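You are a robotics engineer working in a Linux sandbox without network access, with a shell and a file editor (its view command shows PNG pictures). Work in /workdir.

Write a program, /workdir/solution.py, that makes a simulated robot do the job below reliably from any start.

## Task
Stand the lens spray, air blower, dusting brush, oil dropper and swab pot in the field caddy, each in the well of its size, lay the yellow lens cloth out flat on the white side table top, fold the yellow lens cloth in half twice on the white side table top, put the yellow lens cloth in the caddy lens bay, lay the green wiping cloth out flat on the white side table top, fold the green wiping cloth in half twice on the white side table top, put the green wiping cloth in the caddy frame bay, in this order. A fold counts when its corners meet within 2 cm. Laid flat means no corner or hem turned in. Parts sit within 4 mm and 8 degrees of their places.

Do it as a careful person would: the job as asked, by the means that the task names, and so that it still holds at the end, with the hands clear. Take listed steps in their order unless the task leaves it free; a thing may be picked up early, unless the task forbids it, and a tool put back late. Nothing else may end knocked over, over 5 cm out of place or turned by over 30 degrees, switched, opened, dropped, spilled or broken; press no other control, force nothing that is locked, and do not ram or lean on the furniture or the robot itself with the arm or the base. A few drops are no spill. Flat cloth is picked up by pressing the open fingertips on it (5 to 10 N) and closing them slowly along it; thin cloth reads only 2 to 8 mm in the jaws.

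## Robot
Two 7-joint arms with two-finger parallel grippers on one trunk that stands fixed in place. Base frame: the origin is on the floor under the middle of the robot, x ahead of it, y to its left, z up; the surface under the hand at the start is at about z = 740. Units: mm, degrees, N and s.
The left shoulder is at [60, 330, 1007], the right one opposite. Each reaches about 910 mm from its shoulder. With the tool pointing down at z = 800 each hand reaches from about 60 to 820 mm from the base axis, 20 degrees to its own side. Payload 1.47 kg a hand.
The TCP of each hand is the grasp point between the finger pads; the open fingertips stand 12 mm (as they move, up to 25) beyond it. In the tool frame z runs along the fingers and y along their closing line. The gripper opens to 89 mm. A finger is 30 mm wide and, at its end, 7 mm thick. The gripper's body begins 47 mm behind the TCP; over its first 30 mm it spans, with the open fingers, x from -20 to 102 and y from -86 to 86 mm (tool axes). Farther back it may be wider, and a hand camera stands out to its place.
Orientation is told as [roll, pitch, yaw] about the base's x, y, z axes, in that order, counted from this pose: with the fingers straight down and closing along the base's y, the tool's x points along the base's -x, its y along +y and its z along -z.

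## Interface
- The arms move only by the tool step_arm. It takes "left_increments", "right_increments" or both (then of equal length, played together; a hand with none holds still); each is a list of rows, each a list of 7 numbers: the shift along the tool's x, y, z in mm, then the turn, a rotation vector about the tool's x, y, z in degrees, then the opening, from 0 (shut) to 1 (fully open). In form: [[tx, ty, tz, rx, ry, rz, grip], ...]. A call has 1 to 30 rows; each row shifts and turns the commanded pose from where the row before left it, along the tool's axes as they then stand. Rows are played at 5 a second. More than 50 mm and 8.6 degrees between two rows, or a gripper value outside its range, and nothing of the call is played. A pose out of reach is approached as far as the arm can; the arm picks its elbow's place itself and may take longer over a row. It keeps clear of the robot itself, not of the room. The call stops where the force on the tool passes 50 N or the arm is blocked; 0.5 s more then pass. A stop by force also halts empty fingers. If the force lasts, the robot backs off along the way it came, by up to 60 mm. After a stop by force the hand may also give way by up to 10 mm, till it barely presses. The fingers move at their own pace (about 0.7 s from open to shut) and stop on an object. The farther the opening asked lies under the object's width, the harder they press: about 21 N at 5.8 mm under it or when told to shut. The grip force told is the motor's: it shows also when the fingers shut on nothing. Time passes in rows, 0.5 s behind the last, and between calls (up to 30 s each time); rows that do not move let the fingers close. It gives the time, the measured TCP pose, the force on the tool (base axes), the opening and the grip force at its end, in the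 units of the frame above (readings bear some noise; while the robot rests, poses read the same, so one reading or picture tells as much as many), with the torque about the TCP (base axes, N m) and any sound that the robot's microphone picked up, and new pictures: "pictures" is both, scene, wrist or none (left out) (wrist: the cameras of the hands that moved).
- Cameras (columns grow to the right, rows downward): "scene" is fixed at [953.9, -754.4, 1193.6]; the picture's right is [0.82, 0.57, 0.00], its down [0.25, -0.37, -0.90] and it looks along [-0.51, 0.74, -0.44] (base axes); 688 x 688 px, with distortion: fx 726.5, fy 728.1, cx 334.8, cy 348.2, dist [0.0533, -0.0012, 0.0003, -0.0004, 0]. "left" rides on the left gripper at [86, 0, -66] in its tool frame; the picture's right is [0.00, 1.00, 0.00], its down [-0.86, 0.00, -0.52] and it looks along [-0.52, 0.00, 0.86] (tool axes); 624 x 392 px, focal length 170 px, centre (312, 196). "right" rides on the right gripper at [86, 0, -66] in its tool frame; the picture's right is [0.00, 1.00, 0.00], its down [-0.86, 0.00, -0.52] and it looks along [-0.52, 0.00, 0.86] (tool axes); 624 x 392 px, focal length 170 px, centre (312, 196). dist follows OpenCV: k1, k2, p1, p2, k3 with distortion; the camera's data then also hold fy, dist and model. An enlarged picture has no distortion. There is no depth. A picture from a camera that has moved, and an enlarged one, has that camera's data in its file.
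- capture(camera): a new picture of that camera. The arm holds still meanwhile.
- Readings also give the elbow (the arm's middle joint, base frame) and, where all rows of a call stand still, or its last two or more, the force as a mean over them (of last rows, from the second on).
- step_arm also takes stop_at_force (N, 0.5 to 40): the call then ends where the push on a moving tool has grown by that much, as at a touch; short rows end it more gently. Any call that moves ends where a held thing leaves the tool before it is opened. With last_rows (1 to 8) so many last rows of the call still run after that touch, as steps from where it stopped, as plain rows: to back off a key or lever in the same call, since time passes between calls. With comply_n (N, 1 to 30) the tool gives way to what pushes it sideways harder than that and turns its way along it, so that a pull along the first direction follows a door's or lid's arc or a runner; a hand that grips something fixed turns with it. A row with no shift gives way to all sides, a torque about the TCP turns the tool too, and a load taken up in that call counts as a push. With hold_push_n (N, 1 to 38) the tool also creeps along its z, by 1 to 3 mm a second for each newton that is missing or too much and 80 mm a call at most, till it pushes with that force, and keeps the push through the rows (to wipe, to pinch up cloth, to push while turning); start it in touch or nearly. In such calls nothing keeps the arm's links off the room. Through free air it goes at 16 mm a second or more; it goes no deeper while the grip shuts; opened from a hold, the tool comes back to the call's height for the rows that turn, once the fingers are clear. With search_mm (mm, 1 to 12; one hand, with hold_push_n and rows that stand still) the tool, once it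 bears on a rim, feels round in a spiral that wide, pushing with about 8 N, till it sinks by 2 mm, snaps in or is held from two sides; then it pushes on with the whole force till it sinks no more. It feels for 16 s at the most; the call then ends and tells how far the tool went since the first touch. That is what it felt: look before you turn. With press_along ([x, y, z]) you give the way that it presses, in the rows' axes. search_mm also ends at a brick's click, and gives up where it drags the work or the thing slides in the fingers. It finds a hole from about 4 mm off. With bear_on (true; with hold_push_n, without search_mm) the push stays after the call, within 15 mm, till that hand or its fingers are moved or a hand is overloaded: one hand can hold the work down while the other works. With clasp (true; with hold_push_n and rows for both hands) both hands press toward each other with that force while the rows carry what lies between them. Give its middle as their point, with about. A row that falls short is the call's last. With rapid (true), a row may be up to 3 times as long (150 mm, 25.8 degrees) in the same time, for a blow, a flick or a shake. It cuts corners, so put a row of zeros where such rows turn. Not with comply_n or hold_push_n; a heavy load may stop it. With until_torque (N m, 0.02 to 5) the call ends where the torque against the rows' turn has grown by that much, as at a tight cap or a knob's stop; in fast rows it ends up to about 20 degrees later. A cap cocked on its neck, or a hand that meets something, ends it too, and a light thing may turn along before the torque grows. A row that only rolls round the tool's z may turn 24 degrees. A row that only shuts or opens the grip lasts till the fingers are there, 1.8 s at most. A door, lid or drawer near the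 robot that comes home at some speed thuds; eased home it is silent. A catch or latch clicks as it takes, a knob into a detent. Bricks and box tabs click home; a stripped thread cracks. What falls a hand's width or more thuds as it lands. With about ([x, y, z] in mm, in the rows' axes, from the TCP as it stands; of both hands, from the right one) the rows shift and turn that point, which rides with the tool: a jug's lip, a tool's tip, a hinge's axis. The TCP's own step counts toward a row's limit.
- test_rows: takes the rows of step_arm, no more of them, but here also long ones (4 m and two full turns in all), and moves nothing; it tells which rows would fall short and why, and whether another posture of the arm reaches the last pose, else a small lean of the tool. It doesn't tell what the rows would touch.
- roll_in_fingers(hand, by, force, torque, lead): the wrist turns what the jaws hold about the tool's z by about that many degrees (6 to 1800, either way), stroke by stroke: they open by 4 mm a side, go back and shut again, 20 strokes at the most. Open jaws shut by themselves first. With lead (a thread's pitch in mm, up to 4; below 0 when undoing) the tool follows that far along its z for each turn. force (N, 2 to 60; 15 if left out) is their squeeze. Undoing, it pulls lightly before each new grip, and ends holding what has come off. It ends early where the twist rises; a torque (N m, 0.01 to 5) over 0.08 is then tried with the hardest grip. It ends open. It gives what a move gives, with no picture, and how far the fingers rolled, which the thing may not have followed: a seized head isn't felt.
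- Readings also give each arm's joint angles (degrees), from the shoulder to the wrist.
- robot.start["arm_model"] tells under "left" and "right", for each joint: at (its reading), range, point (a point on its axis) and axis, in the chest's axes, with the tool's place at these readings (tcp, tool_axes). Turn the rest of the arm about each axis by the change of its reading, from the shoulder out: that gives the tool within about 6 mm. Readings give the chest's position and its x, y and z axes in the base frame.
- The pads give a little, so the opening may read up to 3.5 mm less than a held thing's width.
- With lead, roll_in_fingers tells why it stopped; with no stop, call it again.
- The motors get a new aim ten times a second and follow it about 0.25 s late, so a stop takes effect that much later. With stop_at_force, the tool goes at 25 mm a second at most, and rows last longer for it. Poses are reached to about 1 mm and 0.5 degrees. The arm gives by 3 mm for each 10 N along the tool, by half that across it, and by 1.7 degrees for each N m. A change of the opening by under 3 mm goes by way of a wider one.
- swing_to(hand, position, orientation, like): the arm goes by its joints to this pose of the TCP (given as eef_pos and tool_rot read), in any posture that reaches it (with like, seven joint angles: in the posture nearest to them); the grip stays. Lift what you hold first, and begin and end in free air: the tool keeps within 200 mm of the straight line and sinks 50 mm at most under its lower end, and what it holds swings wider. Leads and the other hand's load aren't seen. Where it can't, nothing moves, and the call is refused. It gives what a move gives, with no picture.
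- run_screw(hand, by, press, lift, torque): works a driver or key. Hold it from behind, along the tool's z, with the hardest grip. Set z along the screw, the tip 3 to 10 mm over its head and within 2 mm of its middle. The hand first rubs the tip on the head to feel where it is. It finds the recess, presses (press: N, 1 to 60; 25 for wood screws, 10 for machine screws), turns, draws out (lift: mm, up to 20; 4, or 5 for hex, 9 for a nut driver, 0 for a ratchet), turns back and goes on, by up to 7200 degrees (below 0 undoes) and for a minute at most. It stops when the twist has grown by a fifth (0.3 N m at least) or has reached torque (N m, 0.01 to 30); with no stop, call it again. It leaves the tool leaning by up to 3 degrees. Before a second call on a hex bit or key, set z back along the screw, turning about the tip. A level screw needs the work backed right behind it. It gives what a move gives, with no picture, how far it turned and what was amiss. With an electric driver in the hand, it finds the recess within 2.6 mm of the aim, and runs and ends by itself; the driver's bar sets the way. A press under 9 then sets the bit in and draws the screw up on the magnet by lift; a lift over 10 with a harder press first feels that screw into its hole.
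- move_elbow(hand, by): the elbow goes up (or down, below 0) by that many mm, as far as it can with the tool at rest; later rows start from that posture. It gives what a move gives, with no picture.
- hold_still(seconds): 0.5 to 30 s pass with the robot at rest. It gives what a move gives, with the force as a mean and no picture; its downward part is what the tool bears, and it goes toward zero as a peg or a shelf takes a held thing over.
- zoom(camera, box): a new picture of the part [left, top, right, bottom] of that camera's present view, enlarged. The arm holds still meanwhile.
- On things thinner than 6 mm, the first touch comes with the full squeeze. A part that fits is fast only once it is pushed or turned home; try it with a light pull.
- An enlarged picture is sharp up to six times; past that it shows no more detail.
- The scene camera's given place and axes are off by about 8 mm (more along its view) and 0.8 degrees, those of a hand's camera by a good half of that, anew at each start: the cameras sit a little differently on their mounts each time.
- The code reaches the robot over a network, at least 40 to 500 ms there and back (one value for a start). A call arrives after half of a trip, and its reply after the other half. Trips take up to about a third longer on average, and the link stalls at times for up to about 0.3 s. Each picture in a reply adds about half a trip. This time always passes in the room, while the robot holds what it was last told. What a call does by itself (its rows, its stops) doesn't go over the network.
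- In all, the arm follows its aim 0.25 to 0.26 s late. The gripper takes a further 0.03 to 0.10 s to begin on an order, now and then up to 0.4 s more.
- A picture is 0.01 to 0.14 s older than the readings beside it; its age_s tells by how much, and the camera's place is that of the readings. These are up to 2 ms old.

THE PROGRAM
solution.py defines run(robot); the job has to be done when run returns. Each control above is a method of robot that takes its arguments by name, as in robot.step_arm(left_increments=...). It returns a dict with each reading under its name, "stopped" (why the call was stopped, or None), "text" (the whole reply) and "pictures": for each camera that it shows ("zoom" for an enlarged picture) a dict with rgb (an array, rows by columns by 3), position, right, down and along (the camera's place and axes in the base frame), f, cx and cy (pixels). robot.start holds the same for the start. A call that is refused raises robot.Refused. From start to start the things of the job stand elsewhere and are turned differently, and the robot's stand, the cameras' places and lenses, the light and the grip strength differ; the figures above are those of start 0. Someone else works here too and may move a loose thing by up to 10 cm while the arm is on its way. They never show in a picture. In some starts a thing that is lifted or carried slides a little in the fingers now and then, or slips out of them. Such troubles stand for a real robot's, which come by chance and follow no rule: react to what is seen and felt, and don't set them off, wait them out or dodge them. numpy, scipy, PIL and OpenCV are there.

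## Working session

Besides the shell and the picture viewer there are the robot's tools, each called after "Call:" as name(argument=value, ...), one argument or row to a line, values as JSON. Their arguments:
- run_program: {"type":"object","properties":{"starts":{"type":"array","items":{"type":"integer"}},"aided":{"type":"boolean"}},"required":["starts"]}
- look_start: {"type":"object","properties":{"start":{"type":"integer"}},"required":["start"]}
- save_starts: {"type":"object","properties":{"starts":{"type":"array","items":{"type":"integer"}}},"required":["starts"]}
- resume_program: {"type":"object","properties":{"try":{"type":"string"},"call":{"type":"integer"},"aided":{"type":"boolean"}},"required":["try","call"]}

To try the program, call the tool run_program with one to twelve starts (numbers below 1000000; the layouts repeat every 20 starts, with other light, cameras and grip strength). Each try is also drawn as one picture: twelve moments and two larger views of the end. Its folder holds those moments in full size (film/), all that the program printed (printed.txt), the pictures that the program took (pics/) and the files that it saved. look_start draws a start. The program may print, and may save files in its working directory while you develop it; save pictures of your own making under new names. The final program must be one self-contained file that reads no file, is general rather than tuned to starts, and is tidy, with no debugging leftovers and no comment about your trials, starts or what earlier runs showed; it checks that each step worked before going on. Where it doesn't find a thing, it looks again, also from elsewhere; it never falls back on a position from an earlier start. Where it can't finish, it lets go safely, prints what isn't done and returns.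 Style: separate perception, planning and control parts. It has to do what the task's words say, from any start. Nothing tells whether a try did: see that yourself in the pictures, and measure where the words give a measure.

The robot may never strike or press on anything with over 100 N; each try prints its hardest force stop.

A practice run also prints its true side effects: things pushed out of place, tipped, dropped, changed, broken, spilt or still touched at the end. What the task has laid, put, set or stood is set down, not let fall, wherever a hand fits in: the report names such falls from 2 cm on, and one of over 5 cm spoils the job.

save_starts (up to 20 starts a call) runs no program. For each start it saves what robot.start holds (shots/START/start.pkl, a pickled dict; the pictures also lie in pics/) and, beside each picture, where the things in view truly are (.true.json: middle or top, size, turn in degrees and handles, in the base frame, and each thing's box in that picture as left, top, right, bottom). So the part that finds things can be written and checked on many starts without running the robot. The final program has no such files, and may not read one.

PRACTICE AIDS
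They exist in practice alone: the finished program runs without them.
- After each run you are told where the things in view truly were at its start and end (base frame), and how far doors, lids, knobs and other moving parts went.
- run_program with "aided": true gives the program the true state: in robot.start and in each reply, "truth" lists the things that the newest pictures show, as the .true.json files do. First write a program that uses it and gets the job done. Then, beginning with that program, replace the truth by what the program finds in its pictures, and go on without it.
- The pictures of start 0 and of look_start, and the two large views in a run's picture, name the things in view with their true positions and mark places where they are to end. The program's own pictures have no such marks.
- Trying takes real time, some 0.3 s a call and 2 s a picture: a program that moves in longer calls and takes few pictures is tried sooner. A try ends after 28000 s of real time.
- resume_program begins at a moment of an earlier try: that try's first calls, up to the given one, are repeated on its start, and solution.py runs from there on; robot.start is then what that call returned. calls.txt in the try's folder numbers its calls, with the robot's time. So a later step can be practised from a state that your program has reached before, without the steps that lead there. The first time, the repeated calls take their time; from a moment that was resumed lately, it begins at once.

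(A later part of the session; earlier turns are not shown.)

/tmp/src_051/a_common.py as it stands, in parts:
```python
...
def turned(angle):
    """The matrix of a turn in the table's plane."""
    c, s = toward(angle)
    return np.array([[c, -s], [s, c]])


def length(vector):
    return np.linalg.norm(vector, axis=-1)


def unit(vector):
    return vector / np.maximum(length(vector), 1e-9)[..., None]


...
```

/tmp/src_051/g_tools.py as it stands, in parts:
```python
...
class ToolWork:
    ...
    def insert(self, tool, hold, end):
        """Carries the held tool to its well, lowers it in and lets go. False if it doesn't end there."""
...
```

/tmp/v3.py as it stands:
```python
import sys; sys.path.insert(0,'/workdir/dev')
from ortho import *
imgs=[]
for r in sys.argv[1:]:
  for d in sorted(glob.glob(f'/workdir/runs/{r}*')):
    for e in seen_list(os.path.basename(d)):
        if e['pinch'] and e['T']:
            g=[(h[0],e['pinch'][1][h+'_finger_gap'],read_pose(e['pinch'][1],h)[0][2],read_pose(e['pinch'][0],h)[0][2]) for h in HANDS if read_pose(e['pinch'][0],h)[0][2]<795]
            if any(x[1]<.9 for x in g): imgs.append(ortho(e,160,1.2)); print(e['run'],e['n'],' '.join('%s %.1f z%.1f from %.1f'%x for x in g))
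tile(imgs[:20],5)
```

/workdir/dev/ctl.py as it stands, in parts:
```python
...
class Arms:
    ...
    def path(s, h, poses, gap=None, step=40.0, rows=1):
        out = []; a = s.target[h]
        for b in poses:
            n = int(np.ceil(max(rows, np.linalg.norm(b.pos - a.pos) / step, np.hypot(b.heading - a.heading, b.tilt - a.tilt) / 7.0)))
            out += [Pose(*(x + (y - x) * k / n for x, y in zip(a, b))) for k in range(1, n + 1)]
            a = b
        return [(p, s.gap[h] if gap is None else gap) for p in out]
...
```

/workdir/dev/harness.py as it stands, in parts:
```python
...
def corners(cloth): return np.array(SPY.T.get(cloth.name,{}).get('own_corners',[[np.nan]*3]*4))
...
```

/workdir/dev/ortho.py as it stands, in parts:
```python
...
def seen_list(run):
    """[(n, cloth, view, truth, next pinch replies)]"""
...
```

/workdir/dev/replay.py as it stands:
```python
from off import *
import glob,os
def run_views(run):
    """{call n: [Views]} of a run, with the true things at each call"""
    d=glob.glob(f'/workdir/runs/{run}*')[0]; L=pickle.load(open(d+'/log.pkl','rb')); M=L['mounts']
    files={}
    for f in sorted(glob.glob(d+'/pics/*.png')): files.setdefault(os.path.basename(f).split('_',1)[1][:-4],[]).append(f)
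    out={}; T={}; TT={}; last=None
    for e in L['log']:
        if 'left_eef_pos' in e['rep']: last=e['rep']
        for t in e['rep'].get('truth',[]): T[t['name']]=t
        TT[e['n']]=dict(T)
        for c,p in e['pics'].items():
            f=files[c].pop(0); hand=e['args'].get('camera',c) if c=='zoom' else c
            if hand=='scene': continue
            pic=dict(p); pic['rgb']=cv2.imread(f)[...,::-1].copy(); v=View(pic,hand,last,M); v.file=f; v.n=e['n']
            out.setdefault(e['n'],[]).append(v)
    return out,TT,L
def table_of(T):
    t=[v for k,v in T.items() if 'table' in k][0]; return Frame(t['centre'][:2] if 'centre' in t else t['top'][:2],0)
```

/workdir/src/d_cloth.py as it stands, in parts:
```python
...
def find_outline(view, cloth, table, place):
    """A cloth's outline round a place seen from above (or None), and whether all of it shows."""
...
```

View /workdir/viz/s0.png

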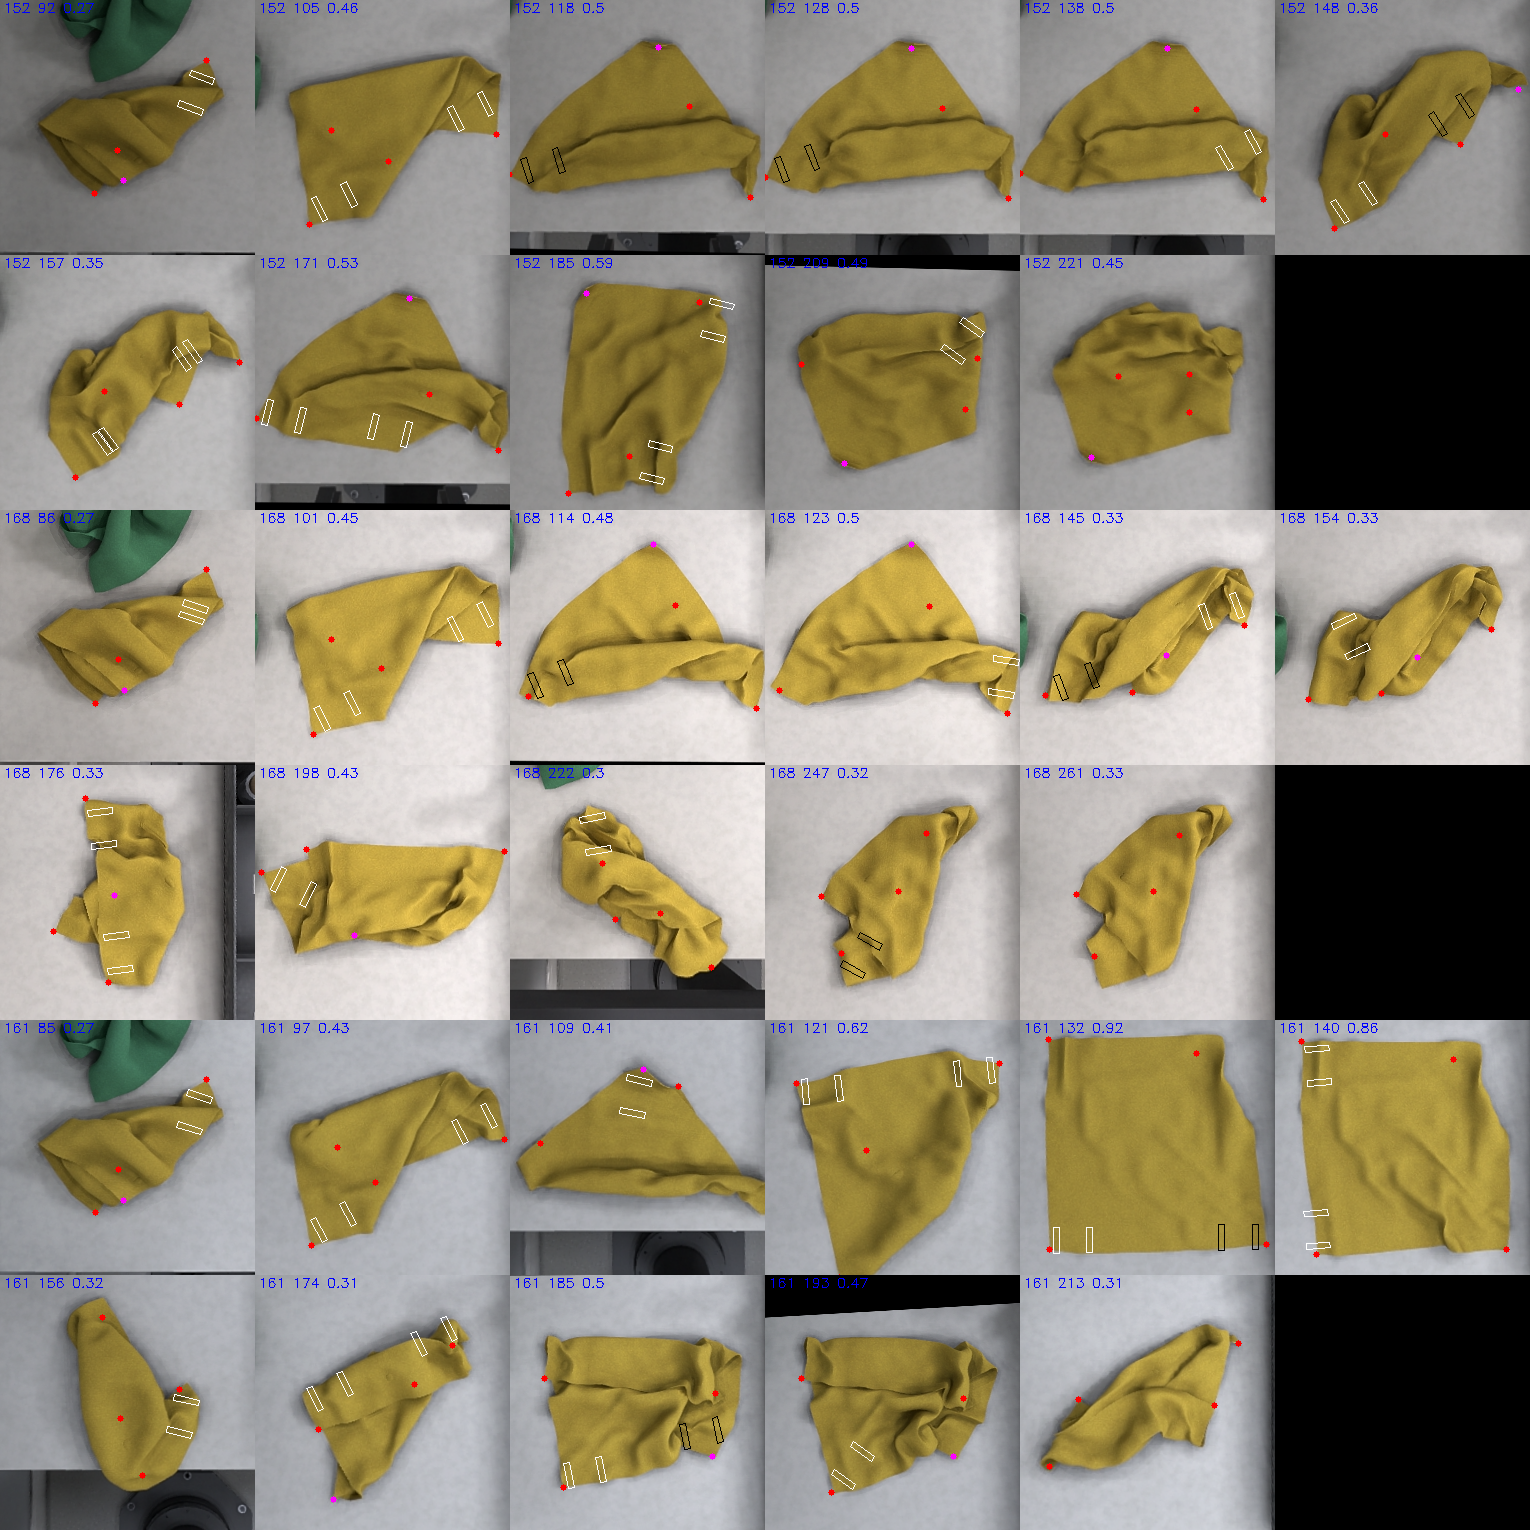

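```bash
cd /workdir; python3 /tmp/v3.py 071; grep -h -B2 "not pinched" runs/071*/printed.txt | grep -E "pair|single" | cut -c1-150; grep -h -A1 -B3 "STOP" runs/071_start15[89]/printed.txt runs/071_start161/printed.txt | cut -c1-220 | head -70
```

```text
152 118 l 0.0 z765.8 from 766.2
152 128 l 0.0 z765.5 from 766.0
152 148 l 2.3 z766.0 from 765.9 r 0.1 z766.7 from 766.9
153 129 l 0.0 z766.7 from 766.8 r 1.9 z765.9 from 766.1
153 373 l 0.0 z768.1 from 768.7
154 212 l 0.0 z769.3 from 769.6
154 254 l 0.0 z764.4 from 767.1
158 129 l 0.0 z766.1 from 766.7 r 2.1 z766.2 from 766.2
158 494 l 0.0 z770.6 from 770.9
158 507 l 0.2 z768.2 from 768.2
159 138 l 0.0 z766.9 from 767.1 r 0.9 z766.6 from 766.5
160 395 l 0.3 z767.2 from 767.7 r 3.8 z767.5 from 767.4
161 132 l 2.0 z765.9 from 766.2 r 0.0 z765.7 from 766.1
161 185 l 2.1 z765.9 from 765.8 r 0.2 z765.8 from 766.1
168 114 l 0.5 z765.8 from 766.3
168 145 l 0.3 z765.8 from 766.0 r 2.4 z766.0 from 765.9
168 247 l 0.0 z766.4 from 766.7
[118 t230 r302]   single left [338.0,251.8]
[128 t246 r325]   single left [338.8,249.2]
[148 t285 r403]   pair [363.0,164.8] [462.0,16.8] -0.42 best -0.42 h 33.78 (0 0)
[129 t244 r384]   pair [507.6,242.3] [629.6,73.3] 1.03 best 1.03 h 35.83 (0 0)
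[138 t283 r414]   pair [440.7,251.6] [590.7,93.6] 0.58 best 0.58 h 43.51 (0 0)
[395 t865 r1822]   pair [467.1,208.3] [378.1,-26.7] 0.63 best 0.63 h -20.74 (0 0)
[132 t274 r403]   pair [448.0,186.3] [453.0,-64.7] 1.38 best 1.74 h 1.14 (0 0)
[185 t394 r682]   pair [516.0,156.3] [552.0,-19.7] 0.89 best 1.06 h 11.56 (0 0)
[114 t212 r292]   single left [335.0,240.2]
[145 t264 r383]   pair [441.1,224.3] [527.1,-7.7] -0.53 best -0.53 h 20.34 (0 0)
[247 t436 r758]   single left [400.1,133.0]
[107 t212 r300] SEEN yellow 28316 [164.1,300.9] [0.0,52.1,53.1,7.7] open 0.46 top 770.0 [[344,255,742],[495,80,770],[327,-47,741],[444,44,741]] 
[107 t212 r300]   single left [345.0,252.4]
[111 t220 r313]   pinched ((0.90 [368.6,205.0,765.9]))
  [113] STOP: stopped in row 19 (left hand): the held thing left the tool; the commanded pose is now the measured one
[118 t238 r340]   release ((0.00 [611.2,-4.7,771.3]))
--
[136 t267 r375]   not pinched
[136 t267 r375]   release ((0.00 [406.8,195.2,766.1]) (2.10 [366.8,77.6,766.2]))
  [137] > the right wrist leant on something, up to 4 N
  [138] STOP: stopped in row 2 (left hand): the arm was blocked (arm near the other arm); the commanded pose is now the measured one
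[143 t277 r394] SEEN yellow 20507 [118.6,278.4] [4.2,24.4,27.5,5.8] open 0.33 top 776.0 [[326,279,741],[440,215,744],[350,34,741],[364,189,741]] 
--
[519 t1160 r2565]   lean left 5.95 53.00 52.63 False
  [520] > left hand out of reach, approached as far as the arm can: row 1 (row 1: the arm would meet the other arm; short by 14.0 mm and 0.0 degrees)
[520 t1162 r2570]   lean left 9.07 53.00 51.88 False
  [521] STOP: stopped in row 2 (left hand): the force on the tool passed its limit at 50 N (the readings are from after the stop) (hand on the other arm); the commanded pose 
[521 t1163 r2574]   untwist [-129.4,58.5,148.3,152.8,-36.3,71.0,38.9]
--
[142 t294 r435]   pinched ((0.00 [460.0,190.8,766.9]) (0.90 [554.0,111.0,766.6]))
[142 t294 r435]   not pinched
[142 t294 r435]   release ((0.00 [460.0,190.8,766.9]) (0.90 [554.0,111.0,766.6]))
  [145] STOP: stopped in row 7 (right hand): the force on the tool passed its limit at 50 N (the readings are from after the stop); the commanded pose is now the measured one
[146 t300 r448] SEEN yellow 28443 [163.4,287.0] [73.6,9.0,15.6,0.0] open 0.44 top 770.0 [[573,11,741],[454,30,748],[436,244,762],[537,142,740]] 
[146 t300 r448]   single left [446.4,31.4]
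  [147] STOP: stopped in row 4 (right hand): the force on the tool passed its limit at 50 N (the readings are from after the stop); the commanded pose is now the measured one
  [149] > left hand out of reach, approached as far as the arm can: row 7 (row 7: the arm would meet the other arm; short by 7.0 mm and 6.0 degrees)
--
[140 t290 r424]   pair [690.3,189.4] [445.3,171.4] 0.72 best 1.68 h -85.80 (20 -20)
[145 t301 r439]   pinched ((1.60 [650.1,177.6,769.1]) (2.30 [486.5,167.0,768.8]))
[147 t309 r458]   span 163.94 180.90 86.29 home (0.60 2.30)
  [149] STOP: stopped in row 2 (left hand): the held thing left the tool; the commanded pose is now the measured one
[151 t322 r496]   release ((2.30 [566.1,138.2,771.3]))
--
[189 t403 r705]   pinched ((2.10 [534.5,118.6,765.9]) (0.20 [574.8,9.1,765.8]))
[189 t403 r705]   not pinched
[189 t403 r705]   release ((2.10 [534.5,118.6,765.9]) (0.20 [574.8,9.1,765.8]))
  [192] STOP: stopped in row 7 (left hand): the force on the tool passed its limit at 54 N (the readings are from after the stop); the commanded pose is now the measured one
[193 t408 r720] SEEN yellow 29933 [180.0,225.0] [25.8,12.8,2.2,5.6] open 0.47 top 773.0 [[619,-11,742],[642,179,741],[508,144,741],[550,1,749]] 
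```

View /workdir/viz/s0.png

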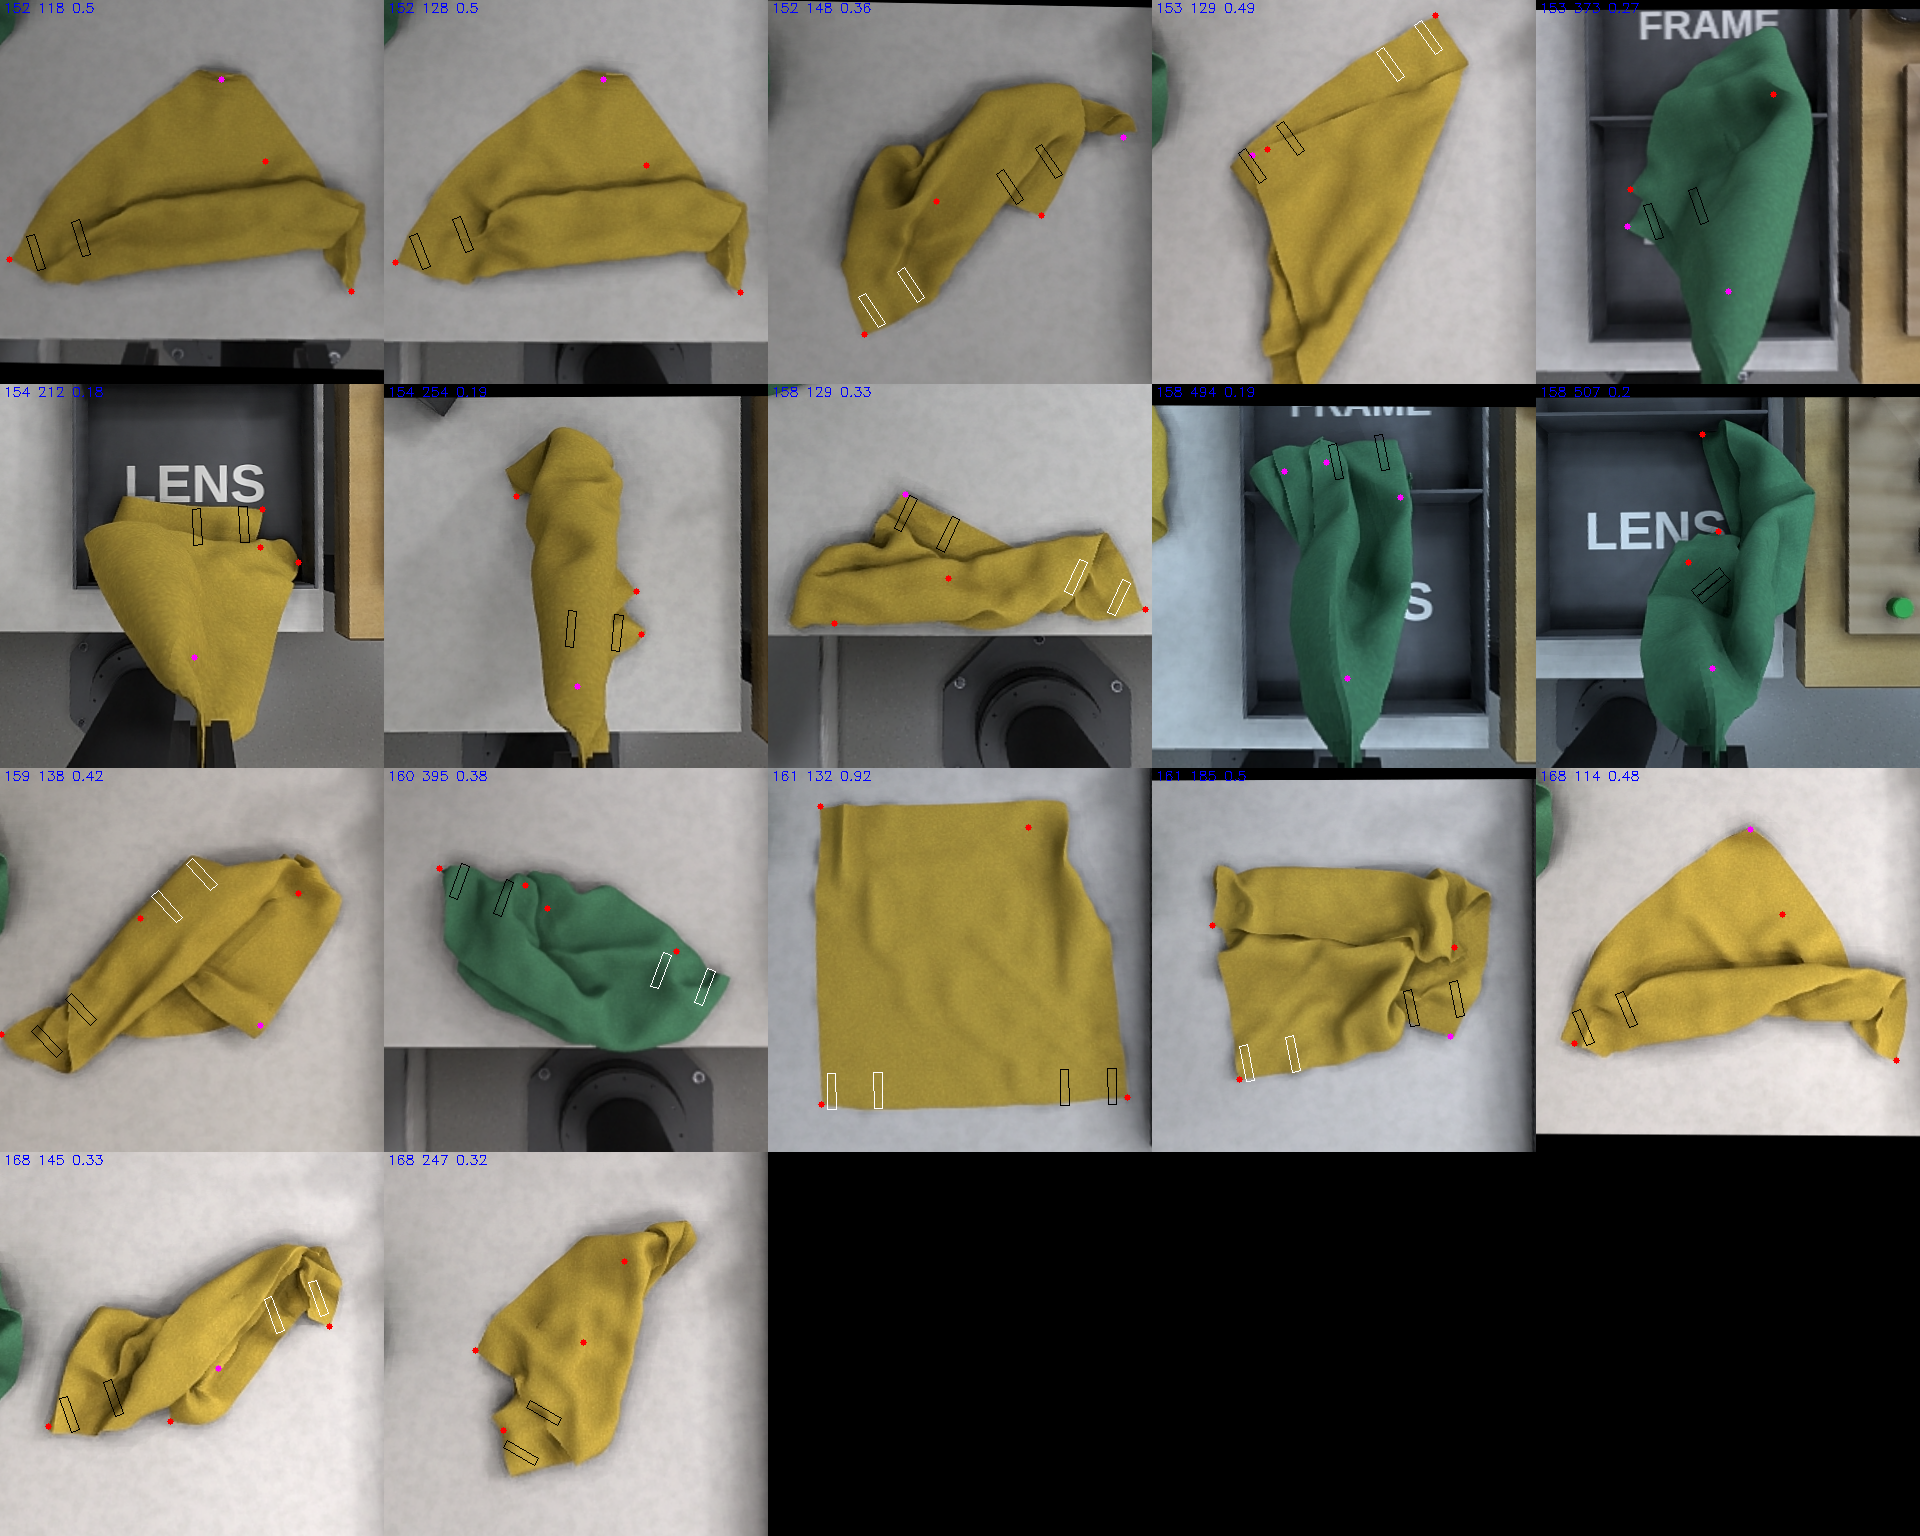

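```bash
cd /workdir; cat /tmp/f1.py; python3 /tmp/f1.py 071 063 051 2>&1 | cut -c1-200
```

```text
import sys; sys.path.insert(0,'/workdir/dev')
from ortho import *
for r in sys.argv[1:]:
  for d in sorted(glob.glob(f'/workdir/runs/{r}*')):
    N=[int(l[1:].split()[0]) for l in open(d+'/printed.txt') if 'STEP halve' in l]
    if not N: continue
    S=seen_list(os.path.basename(d))
    for i,e in enumerate(S):
        if e['n'] not in N: continue
        f=S[i-1]; C=np.array(f['T']['own_corners'])[:,:2]; H=np.array(e['T']['own_corners'])[:,:2]
        P=[np.array(f['pinch'][1][h+'_eef_pos'][:2]) for h in HANDS]; P0=[np.array(f['pinch'][0][h+'_eef_pos'][:2]) for h in HANDS]
        u=unit(P[1]-P[0]); v=turned(90)@u; L=np.c_[(C-P[0])@u,(C-P[0])@v]
        idx=lambda a,b:int(np.argmax((L-L.mean(0))@(a,b)))
        nl,nr,fl,fr=idx(-1,1),idx(-1,-1),idx(1,1),idx(1,-1)
        o,_=find_outline(f['view'],f['cloth'],f['table'],np.r_[C.mean(0),742]); K=o.corners(); K=np.c_[(K-P[0])@u,(K-P[0])@v]; K=K[[length(K-L[j]).argmin() for j in range(4)]]
        # left half ends on top (+y side); top minus bottom
        print(d[-3:],f['cloth'].colour[0],'len near %3.0f far %3.0f'%(L[nl,1]-L[nr,1],L[fl,1]-L[fr,1]),'pred dy n %4.0f f %4.0f dx n %4.0f f %4.0f'%(L[nl,1]+L[nr,1],L[fl,1]+L[fr,1],L[nl,0]-L[nr,0],L[fl,0]-L[fr,0]),
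          '| seen dy %4.0f %4.0f'%(K[nl,1]+K[nr,1],K[fl,1]+K[fr,1]),'| got dy n %4.0f f %4.0f dx n %4.0f f %4.0f'%(H[nl,1]-H[nr,1],H[fl,1]-H[fr,1],H[nl,0]-H[nr,0],H[fl,0]-H[fr,0]),'drift',np.round([(a-b)@v for a,b in zip(P,P0)],1))
153 y len near 253 far 238 pred dy n   -0 f   16 dx n    3 f    5 | seen dy   -1    9 | got dy n    4 f   48 dx n   -4 f    0 drift [-0.6  1.7]
153 g len near 238 far 251 pred dy n    4 f   -2 dx n    1 f    3 | seen dy    2   -1 | got dy n    5 f    7 dx n    2 f   -1 drift [-0.4  1.6]
154 y len near 252 far 232 pred dy n   -8 f   -6 dx n    0 f    4 | seen dy   -0   -2 | got dy n    0 f   -4 dx n    4 f    1 drift [-0.5  0.1]
155 y len near 255 far 237 pred dy n    5 f   -8 dx n    7 f    2 | seen dy    3   -7 | got dy n   12 f   -1 dx n    6 f    2 drift [-0.3 -0.3]
156 y len near 220 far 242 pred dy n    0 f   10 dx n    2 f    4 | seen dy   -1    0 | got dy n   14 f    7 dx n    7 f    6 drift [0.3 0.9]
156 y len near 253 far 229 pred dy n    4 f    2 dx n   -4 f   -2 | seen dy    0   -1 | got dy n    5 f   18 dx n  -10 f  -10 drift [-0.2  0.5]
157 y len near 254 far 237 pred dy n    5 f    6 dx n   -0 f    4 | seen dy    1    4 | got dy n    3 f    2 dx n    3 f    4 drift [-0.3  0.6]
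157 g len near 252 far 241 pred dy n    8 f    1 dx n    2 f   -3 | seen dy    0    2 | got dy n    7 f    5 dx n    0 f   -2 drift [0.  0.4]
158 y len near 252 far 237 pred dy n    3 f    6 dx n   -5 f   -0 | seen dy    3   -5 | got dy n   -1 f   13 dx n  -13 f   -8 drift [0.1 0.2]
158 y len near 249 far 236 pred dy n   -3 f  -15 dx n   -9 f    3 | seen dy    1  -11 | got dy n    5 f    2 dx n   -8 f   -3 drift [-0.4  1.2]
158 g len near 254 far 215 pred dy n    1 f    2 dx n   -9 f   -6 | seen dy    0    8 | got dy n    6 f   -4 dx n   -5 f  -12 drift [-0.4  0.8]
159 y len near 242 far 237 pred dy n   -7 f    0 dx n    0 f   13 | seen dy   -6   18 | got dy n   -1 f    0 dx n   14 f    4 drift [ 0.5 -0. ]
159 g len near 252 far 238 pred dy n    2 f    7 dx n   -4 f   -0 | seen dy   -4    0 | got dy n    7 f    5 dx n    0 f    1 drift [-0.2  1.1]
160 y len near 248 far 238 pred dy n   -3 f   -2 dx n  -16 f    1 | seen dy    0   -6 | got dy n    2 f    6 dx n   -8 f   -7 drift [-0.   0.5]
160 g len near 240 far 225 pred dy n    8 f   18 dx n   -7 f   55 | seen dy   -1   12 | got dy n    4 f   22 dx n    0 f    9 drift [0.8 0.2]
148 y len near 241 far 249 pred dy n    1 f  -12 dx n   -4 f   -1 | seen dy    0   -2 | got dy n    5 f   -3 dx n   -1 f   -5 drift [-0.5  1.6]
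140 y len near 240 far 246 pred dy n    4 f  -10 dx n    9 f   -7 | seen dy   -3   -7 | got dy n    2 f    0 dx n   -4 f    3 drift [0.8 0.6]
143 y len near 251 far 248 pred dy n   -8 f   -1 dx n   13 f   -2 | seen dy   -7   -5 | got dy n   -4 f   -9 dx n    5 f    2 drift [0.1 0.5]
145 y len near 240 far 250 pred dy n   11 f   -7 dx n   -5 f  -14 | seen dy    5   -3 | got dy n   17 f    4 dx n   -2 f    5 drift [0.4 0.3]
147 y len near 229 far 246 pred dy n   -5 f    3 dx n  -17 f   -1 | seen dy    0   -2 | got dy n   19 f    5 dx n   26 f   -1 drift [0.7 0.6]
148 y len near 246 far 243 pred dy n  -13 f   -4 dx n   -0 f    8 | seen dy    0   -4 | got dy n    0 f   -6 dx n    4 f    1 drift [0. 0.]
150 y len near 244 far 246 pred dy n   -9 f   -8 dx n   -5 f   -2 | seen dy   -7   -6 | got dy n    4 f   -2 dx n    5 f    6 drift [0.1 0.8]
151 y len near 245 far 233 pred dy n    0 f   17 dx n   -0 f   15 | seen dy    1    1 | got dy n   -7 f  -12 dx n    2 f   -2 drift [0.3 0.6]
151 y len near 241 far 245 pred dy n   -2 f    4 dx n    0 f    0 | seen dy   -3   -3 | got dy n    2 f   -4 dx n    4 f    0 drift [ 0.4 -0.2]
```

```bash
cd /workdir; cat > /tmp/f2.py <<'E'
import sys; sys.path.insert(0,'/workdir/dev')
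from ortho import *
R=[]
for r in sys.argv[1:]:
  for d in sorted(glob.glob(f'/workdir/runs/{r}*')):
    N=[int(l[1:].split()[0]) for l in open(d+'/printed.txt') if 'STEP halve' in l]
    if not N: continue
    S=seen_list(os.path.basename(d))
    for i,e in enumerate(S):
        if e['n'] not in N: continue
        f=S[i-1]; C=np.array(f['T']['own_corners'])[:,:2]; H=np.array(e['T']['own_corners'])[:,:2]
        P=[np.array(f['pinch'][1][h+'_eef_pos'][:2]) for h in HANDS]
        u=unit(P[1]-P[0]); v=turned(90)@u; loc=lambda X:np.c_[(X-P[0])@u,(X-P[0])@v]; L=loc(C)
        idx=lambda a,b:int(np.argmax((L-L.mean(0))@(a,b)))
        nl,nr,fl,fr=idx(-1,1),idx(-1,-1),idx(1,1),idx(1,-1)
        o,_=find_outline(f['view'],f['cloth'],f['table'],np.r_[C.mean(0),742]); K=loc(o.corners()); K=K[[length(K-L[j]).argmin() for j in range(4)]]
        Q=loc(o.points); Q0=Q-Q.mean(0)
        mom=(Q0[:,0]*Q0[:,1]).mean()/(Q0[:,1]**2).mean()*250
        lr=Q[Q[:,1]>0,0].mean()-Q[Q[:,1]<0,0].mean()
        rim=loc(o.rim); sl=[]
        for s in(-1,1):
            k=(s*(rim[:,0]-Q[:,0].mean())>90)&(abs(rim[:,1])<100); sl.append(np.polyfit(rim[k,1],rim[k,0],1)[0]*250)
        sd=[]
        for s in(-1,1):
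            k=(s*rim[:,1]>90)&(abs(rim[:,0]-Q[:,0].mean())<100); sd.append(np.polyfit(rim[k,0]-Q[:,0].mean(),rim[k,1],1))
        R.append([(H[nl,0]-H[nr,0]+H[fl,0]-H[fr,0])/2,(H[nl,1]-H[nr,1]+H[fl,1]-H[fr,1])/2,(H[fl,1]-H[fr,1])-(H[nl,1]-H[nr,1]),(K[nl,0]-K[nr,0]+K[fl,0]-K[fr,0])/2,mom,np.mean(sl),(sd[0][0]+sd[1][0])/2*250,sd[0][1]+sd[1][1],2*Q[:,1].mean()])
R=np.array(R); print('gdx gdy gtw | Kdx mom edges sides sidemid area'); print(np.round(R).astype(int))
ok=(abs(R[:,2])<20); print(np.corrcoef(R[ok].T)[:3,3:]); print(R[ok].mean(0),R[ok].std(0))
E
python3 /tmp/f2.py 071 063 051
```

```text
gdx gdy gtw | Kdx mom edges sides sidemid area
[[ -2  26  44   3  10   2   6   4   5]
 [  0   6   2  -2  -2  -1  -1  -2  -1]
 [  2  -2  -4   2   3   2  -1  -2  -1]
 [  4   6 -13   5  -2   4  -6  -3  -3]
 [  6  10  -7  -3   3  -1   0  -1   0]
 [-10  12  13  -3  -5  -2  -2   1   2]
 [  4   2  -1   3   5   3   2   3   3]
 [ -1   6  -2   4   1   4  -1   1   1]
 [-10   6  14  -3  -4  -2  -4  -2   0]
 [ -6   4  -3  -7 -11  -5  -6  -5  -3]
 [ -8   1 -10   2   4   1   3   3   6]
 [  9   0   1  -5   7  -6  11   1   1]
 [  0   6  -2  -2   2  -2   2  -1   0]
 [ -8   4   4  -6  -8  -9   1   2   5]
 [  4  13  18   7  14  10   8   4   9]
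 [ -3   1  -8   3  -3   3  -3   0  -1]
 [  0   1  -2  -2  -5  -2  -3  -5  -7]
 [  4  -6  -5   3   7   4   3  -7  -8]
 [  2  10 -13  -7 -11  -6  -4  -2  -5]
 [ 12  12 -14   3   3   4  -2  -1  -1]
 [  2  -3  -6  -1   3   1  -1  -1   0]
 [  6   1  -6  -5  -6  -6  -1  -4  -2]
 [  0 -10  -5  11  14  13   2   0   6]
 [  2  -1  -6   0   1  -2   2  -2  -1]]
[[ 0.2   0.41  0.22  0.29 -0.16 -0.19]
 [-0.24 -0.29 -0.19 -0.2   0.29  0.15]
 [-0.07  0.12  0.    0.32  0.35  0.43]]
[ 0.52  3.41 -2.39 -0.18  0.51  0.29  0.01 -0.92 -0.05] [5.76 5.74 8.13 4.59 6.57 5.11 3.82 2.59 3.9 ]
```

```bash
cd /workdir; cut -c1-210 runs/071_start170/printed.txt | grep -v "^ *$" | grep -v "  caddy" | sed -n 8,150p
```

```text
[15 t32 r65] yellow lens cloth [367.2,359.1] 88.18 [367.0,363.0]
[15 t32 r65] green wiping cloth [505.6,364.5] 66.92 [514.0,373.0]
Done: look over the table
[18 t48 r75] lens spray right ([316.8,54.8,802.0] 56.28 30.00 0.00) room 40.00 hover [0.4,0.5,-0.5] 0.48
[22 t56 r80]   closed 31.40 [-0.3,-0.5,0.9] [0.6,-0.0,0.1]
[23 t60 r84]   lost 19.10 [607.4,-129.0,848.8]
[30 t79 r100] lens spray [6.3,3.4] 0.18
[30 t79 r121]   search (([637.2,75.7,755.9] 0.44) ([637.1,87.1,773.7] 0.24) ([624.0,106.6,791.7] 0.08) ([645.8,80.3,756.6] 0.30)) [637.0,75.0,756.0]
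[37 t110 r144]   close [637.4,75.8,755.6] [-88.7,-46.2,-0.5] 0.50 [637.0,75.0,756.0] 90
[37 t110 r145] air blower [-0.5,0.4] 0.68
[37 t110 r145] dusting brush [0.2,1.1] 0.54
[37 t110 r145] oil dropper [0.5,1.2] 0.29
[37 t110 r146] swab pot [0.6,1.1] 0.44
[37 t110 r146]   shift lens spray ((right ([636.8,75.5,769.7] 27.50 20 0.00) 32.00 50.00) (right ([342.1,91.4,770.1] -79.20 19.74 0.00) 32.00 48.00))
[39 t118 r152] lens spray right ([636.8,75.5,769.7] 27.50 20 0.00) room 40.00 hover [0.2,0.9,-0.4] 0.52
[43 t126 r157]   closed 30.70 [0.6,-0.1,0.3] [0.5,-0.4,1.1]
[47 t137 r164]   set down [342.0,91.0,755.0] 90 [104.0,44.0,-51.0,99.0,21.0,68.0,126.0]
[51 t146 r172]   untwist [94.4,-65.0,-56.9,155.0,-76.7,63.5,61.7]
[53 t152 r178] lens spray [6.1,-7.1] 0.15
[53 t152 r197]   search (([341.9,92.2,756.5] 0.46) ([343.3,96.7,760.6] 0.39) ([349.5,77.3,772.6] 0.16) ([355.6,106.5,796.1] 0.16)) [342.0,91.0,755.0]
[55 t178 r212]   untwist [17.0,-43.2,44.1,161.2,56.0,31.7,-39.3]
[61 t184 r223]   close [342.3,91.4,755.6] [-18.2,98.3,-1.2] 0.53 [342.0,91.0,755.0] 90
[61 t184 r223] air blower [-0.2,0.5] 0.64
[61 t184 r224] dusting brush [0.2,1.6] 0.49
[61 t184 r224] oil dropper [-0.1,1.5] 0.38
[61 t184 r224] swab pot [0.6,1.4] 0.42
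[61 t184 r224]   shift lens spray ((right ([342.1,92.0,769.8] 100.49 -20 0.00) 32.00 50.00) (right ([322.9,120.9,790.0] 105.86 70.67 0.00) 32.00 48.00))
[63 t193 r230] lens spray right ([342.1,92.0,769.8] 100.49 -20 0.00) room 40.00 hover [-0.2,0.3,0.6] 0.49
[67 t201 r237]   closed 30.90 [0.1,0.1,0.0] [-1.1,0.7,0.6]
[71 t211 r246]   set down [318.0,136.0,790.0] 0 [-42.0,84.0,66.0,141.0,-20.0,4.0,-87.0]
[72 t216 r250]   untwist [-94.8,-12.4,142.1,111.6,154.3,-44.9,-105.2]
[75 t225 r256] lens spray [1.1,0.9] 0.27
[75 t225 r269]   search (([319.4,136.5,790.6] 0.27) ([312.2,139.6,762.0] 0.16) ([330.1,142.5,789.6] 0.17)) [318.0,136.0,790.0]
[82 t250 r290]   close [318.3,136.8,790.6] [-0.5,-0.3,100.0] 0.24 [318.0,136.0,790.0] 0
[82 t250 r290] air blower [-0.3,0.5] 0.66
[82 t250 r290] dusting brush [0.0,1.0] 0.58
[82 t250 r290] oil dropper [-0.7,1.6] 0.27
[82 t250 r291] swab pot [0.5,0.9] 0.38
[84 t257 r295] lens spray right ([314.6,129.9,803.1] 61.03 30.00 0.00) room 40.00 hover [0.5,0.8,0.6] 0.46
[88 t264 r300]   closed 32.00 [0.5,0.1,0.9] [0.5,0.2,-0.2]
[90 t269 r304]   lost 32.00 [608.6,-127.4,849.8]
[99 t294 r327] caddy [494.3,-158.5] -0.04 0.74
[101 t301 r333] lens spray [-0.6,0.5] 0.46
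[101 t301 r333] air blower [-0.2,0.1] 0.68
[101 t301 r333] dusting brush [0.3,1.5] 0.57
[101 t301 r333] oil dropper [-0.3,1.3] 0.35
[101 t301 r334] swab pot [0.5,0.8] 0.47
[104 t308 r340] lens spray right ([606.9,59.9,802.0] 35.49 30.00 0.00) room 28.54 hover [-0.2,0.8,-0.5] 0.48
[108 t315 r346]   closed 31.70 [0.9,0.1,-0.6] [-1.1,0.3,0.1]
[111 t322 r353]   high 0.00 [0.0,0.0] [0.1,0.1] 31.70
[115 t326 r358]   seated 0.54 [622.0,-158.0,793.0] 0
[117 t330 r361] air blower right ([478.7,34.8,802.0] 41.07 30.00 0.00) room 21.57 hover [0.0,0.4,0.0] 0.68
[121 t337 r366]   closed 43.30 [-0.1,-0.1,2.0] [0.1,0.3,0.9]
[124 t344 r375]   high 0.80 [0.0,0.0] [-0.2,-0.1] 43.30
[128 t348 r378]   seated 0.57 [685.0,-116.0,803.0] 0
[130 t352 r382] dusting brush right ([443.8,152.1,799.0] -14.70 30.00 0.00) room 14.25 hover [-0.2,0.7,0.0] 0.49
[134 t359 r386]   closed 24.80 [-0.1,-0.8,0.7] [0.0,0.4,0.7]
[137 t367 r393]   high 0.60 [0.0,0.0] [-0.1,-1.1] 24.80
[141 t370 r397]   seated 0.36 [622.0,-100.0,789.0] 0
[141 t370 r397]   shift lens spray ((right ([614.9,-160.8,806.0] 16.95 30.00 0.00) 32.00 42.00) (right ([605.7,54.6,802.0] 80.66 30.00 0.00) 32.00 48.00))
[143 t374 r400] lens spray right ([614.9,-160.8,806.0] 16.95 30.00 0.00) room 6.79 hover [0.3,0.7,0.5] 0.53
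[147 t381 r405]   closed 31.90 [0.3,-0.9,0.3] [0.6,-0.4,0.4]
[151 t390 r412]   set down [608.0,62.0,790.0] 0 [35.0,34.0,-7.0,98.0,47.0,38.0,-86.0]
[155 t400 r421] lens spray [-0.4,0.6] 0.48
[155 t400 r421] oil dropper [-0.3,1.3] 0.63
[155 t400 r421] swab pot [0.6,1.1] 0.44
[159 t408 r427] lens spray right ([601.1,58.0,802.0] 35.64 30.00 0.00) room 40.00 hover [-0.3,0.9,-0.5] 0.48
[163 t417 r433]   closed 31.70 [0.0,0.5,-0.2] [0.3,0.4,0.4]
[166 t426 r441]   high -0.20 [0.0,0.0] [1.5,-0.0] 31.70
[170 t430 r445]   seated 0.50 [623.0,-159.0,793.0] 0
[170 t430 r445]   shift lens spray ((right ([614.9,-160.5,806.0] 16.98 30.00 0.00) 32.00 42.00) (right ([605.7,54.6,802.0] 80.66 30.00 0.00) 32.00 48.00))
[172 t432 r447] lens spray right ([614.9,-160.5,806.0] 16.98 30.00 0.00) room 6.87 hover [0.4,0.7,0.5] 0.51
[176 t440 r451]   closed 31.40 [0.0,0.4,0.9] [0.0,-0.1,0.8]
[180 t449 r459]   set down [606.0,63.0,790.0] 0 [34.0,33.0,-6.0,98.0,46.0,38.0,-86.0]
[182 t456 r467] lens spray [-0.0,1.0] 0.44
[182 t456 r467] oil dropper [-0.6,1.3] 0.47
[182 t456 r467] swab pot [0.3,0.9] 0.39
[185 t462 r472] lens spray right ([599.5,59.3,802.0] 35.81 30.00 0.00) room 40.00 hover [0.4,1.0,-0.5] 0.49
[189 t470 r477]   closed 31.80 [0.0,0.9,-0.2] [0.5,0.0,0.2]
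[192 t479 r484]   high 0.20 [0.0,0.0] [-0.8,-0.3] 31.80
[196 t483 r488]   seated 0.57 [621.0,-159.0,793.0] 0
[196 t483 r488]   shift lens spray ((right ([614.9,-161.0,806.0] 16.94 30.00 0.00) 32.00 42.00) (right ([605.7,54.6,802.0] 80.66 30.00 0.00) 32.00 48.00))
[198 t485 r490] lens spray right ([614.9,-161.0,806.0] 16.94 30.00 0.00) room 6.84 hover [0.4,1.0,0.5] 0.58
[202 t493 r494]   closed 32.20 [-0.7,0.4,0.4] [0.8,-0.2,0.9]
[206 t502 r500]   set down [608.0,62.0,790.0] 0 [11.0,34.0,21.0,101.0,24.0,30.0,-73.0]
[207 t506 r504]   untwist [3.6,-32.2,35.7,156.1,3.9,25.3,30.7]
[209 t510 r507] lens spray [-0.3,0.6] 0.45
[209 t510 r508] oil dropper [-0.1,1.6] 0.60
[209 t510 r508] swab pot [0.5,1.1] 0.49
[212 t516 r513] lens spray right ([601.2,58.0,802.0] 35.64 30.00 0.00) room 40.00 hover [-0.3,0.6,-0.5] 0.48
[216 t524 r518]   closed 31.40 [-0.1,0.2,-0.5] [-0.0,0.3,0.0]
[219 t533 r527]   high 0.20 [0.0,0.0] [-0.4,-0.1] 31.10
[223 t537 r530]   seated 0.58 [621.0,-159.0,793.0] 0
[223 t537 r531]   shift lens spray ((right ([614.9,-160.7,806.0] 16.97 30.00 0.00) 32.00 42.00) (right ([605.7,54.6,802.0] 80.66 30.00 0.00) 32.00 48.00))
[225 t539 r532] lens spray right ([614.9,-160.7,806.0] 16.97 30.00 0.00) room 6.86 hover [0.3,1.0,0.5] 0.56
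[229 t548 r538]   closed 30.90 [1.5,-1.6,1.4] [0.3,-0.2,0.1]
[233 t557 r546]   set down [607.0,62.0,790.0] 0 [38.0,34.0,-11.0,98.0,50.0,39.0,-88.0]
[238 t566 r554] lens spray [0.3,0.4] 0.45
[238 t566 r554] oil dropper [-0.1,1.8] 0.61
[238 t566 r554] swab pot [0.6,1.1] 0.41
[241 t573 r559] lens spray right ([600.8,57.7,802.0] 35.64 30.00 0.00) room 40.00 hover [0.5,0.2,-0.5] 0.50
[245 t580 r565]   closed 31.90 [-0.2,0.1,0.5] [-0.0,0.8,-0.6]
[248 t589 r576]   high 9.60 [0.0,0.0] [0.1,0.8] 31.90
[252 t592 r582]   seated 0.51 [622.0,-158.0,793.0] 0
[252 t592 r582]   shift lens spray ((right ([614.9,-160.6,806.0] 16.98 30.00 0.00) 32.00 42.00) (right ([605.7,54.6,802.0] 80.66 30.00 0.00) 32.00 48.00))
[254 t595 r584] lens spray right ([614.9,-160.6,806.0] 16.98 30.00 0.00) room 6.81 hover [-0.2,0.6,0.5] 0.53
[258 t602 r591]   closed 32.10 [0.6,-0.9,1.5] [0.3,-0.4,0.7]
[262 t612 r603]   set down [606.0,62.0,790.0] 0 [35.0,33.0,-7.0,98.0,47.0,38.0,-86.0]
[264 t619 r612] lens spray [-0.0,-0.2] 0.44
[264 t619 r612] oil dropper [-0.4,1.5] 0.57
[264 t619 r613] swab pot [0.3,0.9] 0.39
[267 t625 r621] lens spray right ([599.5,57.1,802.0] 35.66 30.00 0.00) room 40.00 hover [0.1,0.3,-0.5] 0.50
[271 t632 r628]   closed 31.30 [-0.7,0.5,0.3] [-0.0,-0.2,-0.6]
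[274 t641 r643]   high 4.10 [0.0,0.0] [-0.7,-1.1] 30.50
[278 t644 r648]   seated 0.57 [622.0,-160.0,793.0] 0
[278 t644 r648]   shift lens spray ((right ([614.9,-161.0,806.0] 16.94 30.00 0.00) 32.00 42.00) (right ([605.7,54.6,802.0] 80.66 30.00 0.00) 32.00 48.00))
[280 t647 r651] lens spray right ([614.9,-161.0,806.0] 16.94 30.00 0.00) room 6.84 hover [-0.6,1.3,0.5] 0.56
[284 t655 r660]   closed 31.00 [-0.1,0.2,1.5] [-0.1,-0.0,1.5]
[288 t664 r674]   set down [608.0,61.0,790.0] 0 [13.0,34.0,18.0,100.0,27.0,32.0,-75.0]
[289 t668 r680]   untwist [5.2,-34.4,32.1,158.7,5.2,25.3,27.8]
[291 t672 r685] lens spray [0.3,0.6] 0.46
[291 t672 r686] oil dropper [0.0,1.6] 0.52
[291 t672 r686] swab pot [0.5,1.0] 0.44
[294 t679 r694] lens spray right ([601.8,57.0,802.0] 35.54 30.00 0.00) room 40.00 hover [0.3,1.1,-0.5] 0.51
[298 t686 r703]   closed 32.00 [0.4,-0.5,1.1] [-1.1,0.4,-0.1]
[301 t696 r716]   high -0.10 [0.0,0.0] [-0.3,0.3] 32.00
[305 t699 r722]   seated 0.53 [622.0,-158.0,793.0] 0
[305 t699 r722]   shift lens spray ((right ([614.7,-160.7,806.0] 16.97 30.00 0.00) 32.00 42.00) (right ([605.7,54.6,802.0] 80.66 30.00 0.00) 32.00 48.00))
[307 t702 r724] lens spray right ([614.7,-160.7,806.0] 16.97 30.00 0.00) room 6.86 hover [0.0,0.8,0.5] 0.52
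[311 t709 r730]   closed 31.90 [-0.4,-1.5,1.0] [0.0,-0.2,0.3]
[315 t718 r740]   set down [607.0,62.0,790.0] 0 [42.0,34.0,-16.0,98.0,53.0,41.0,-89.0]
[320 t728 r750] lens spray [0.6,1.2] 0.44
[320 t728 r751] oil dropper [-0.1,1.3] 0.62
[320 t728 r751] swab pot [0.5,1.0] 0.44
[323 t734 r758] lens spray right ([601.1,58.6,802.0] 35.68 30.00 0.00) room 40.00 hover [0.6,1.2,-0.5] 0.49
[327 t743 r766]   closed 31.40 [0.8,0.2,1.7] [0.0,0.1,0.4]
[330 t752 r778]   high 0.30 [0.0,0.0] [-0.5,-0.7] 31.40
[334 t756 r784]   seated 0.57 [621.0,-159.0,793.0] 0
[334 t756 r784]   shift lens spray ((right ([614.7,-160.7,806.0] 16.97 30.00 0.00) 32.00 42.00) (right ([605.7,54.6,802.0] 80.66 30.00 0.00) 32.00 48.00))
[336 t759 r787] lens spray right ([614.7,-160.7,806.0] 16.97 30.00 0.00) room 6.86 hover [-0.1,0.5,0.5] 0.57
[340 t766 r795]   closed 32.00 [0.7,-0.5,0.6] [0.7,0.2,0.5]
[344 t776 r806]   set down [608.0,62.0,790.0] 0 [39.0,34.0,-12.0,98.0,51.0,39.0,-89.0]
[346 t782 r817] lens spray [-0.4,0.4] 0.46
```

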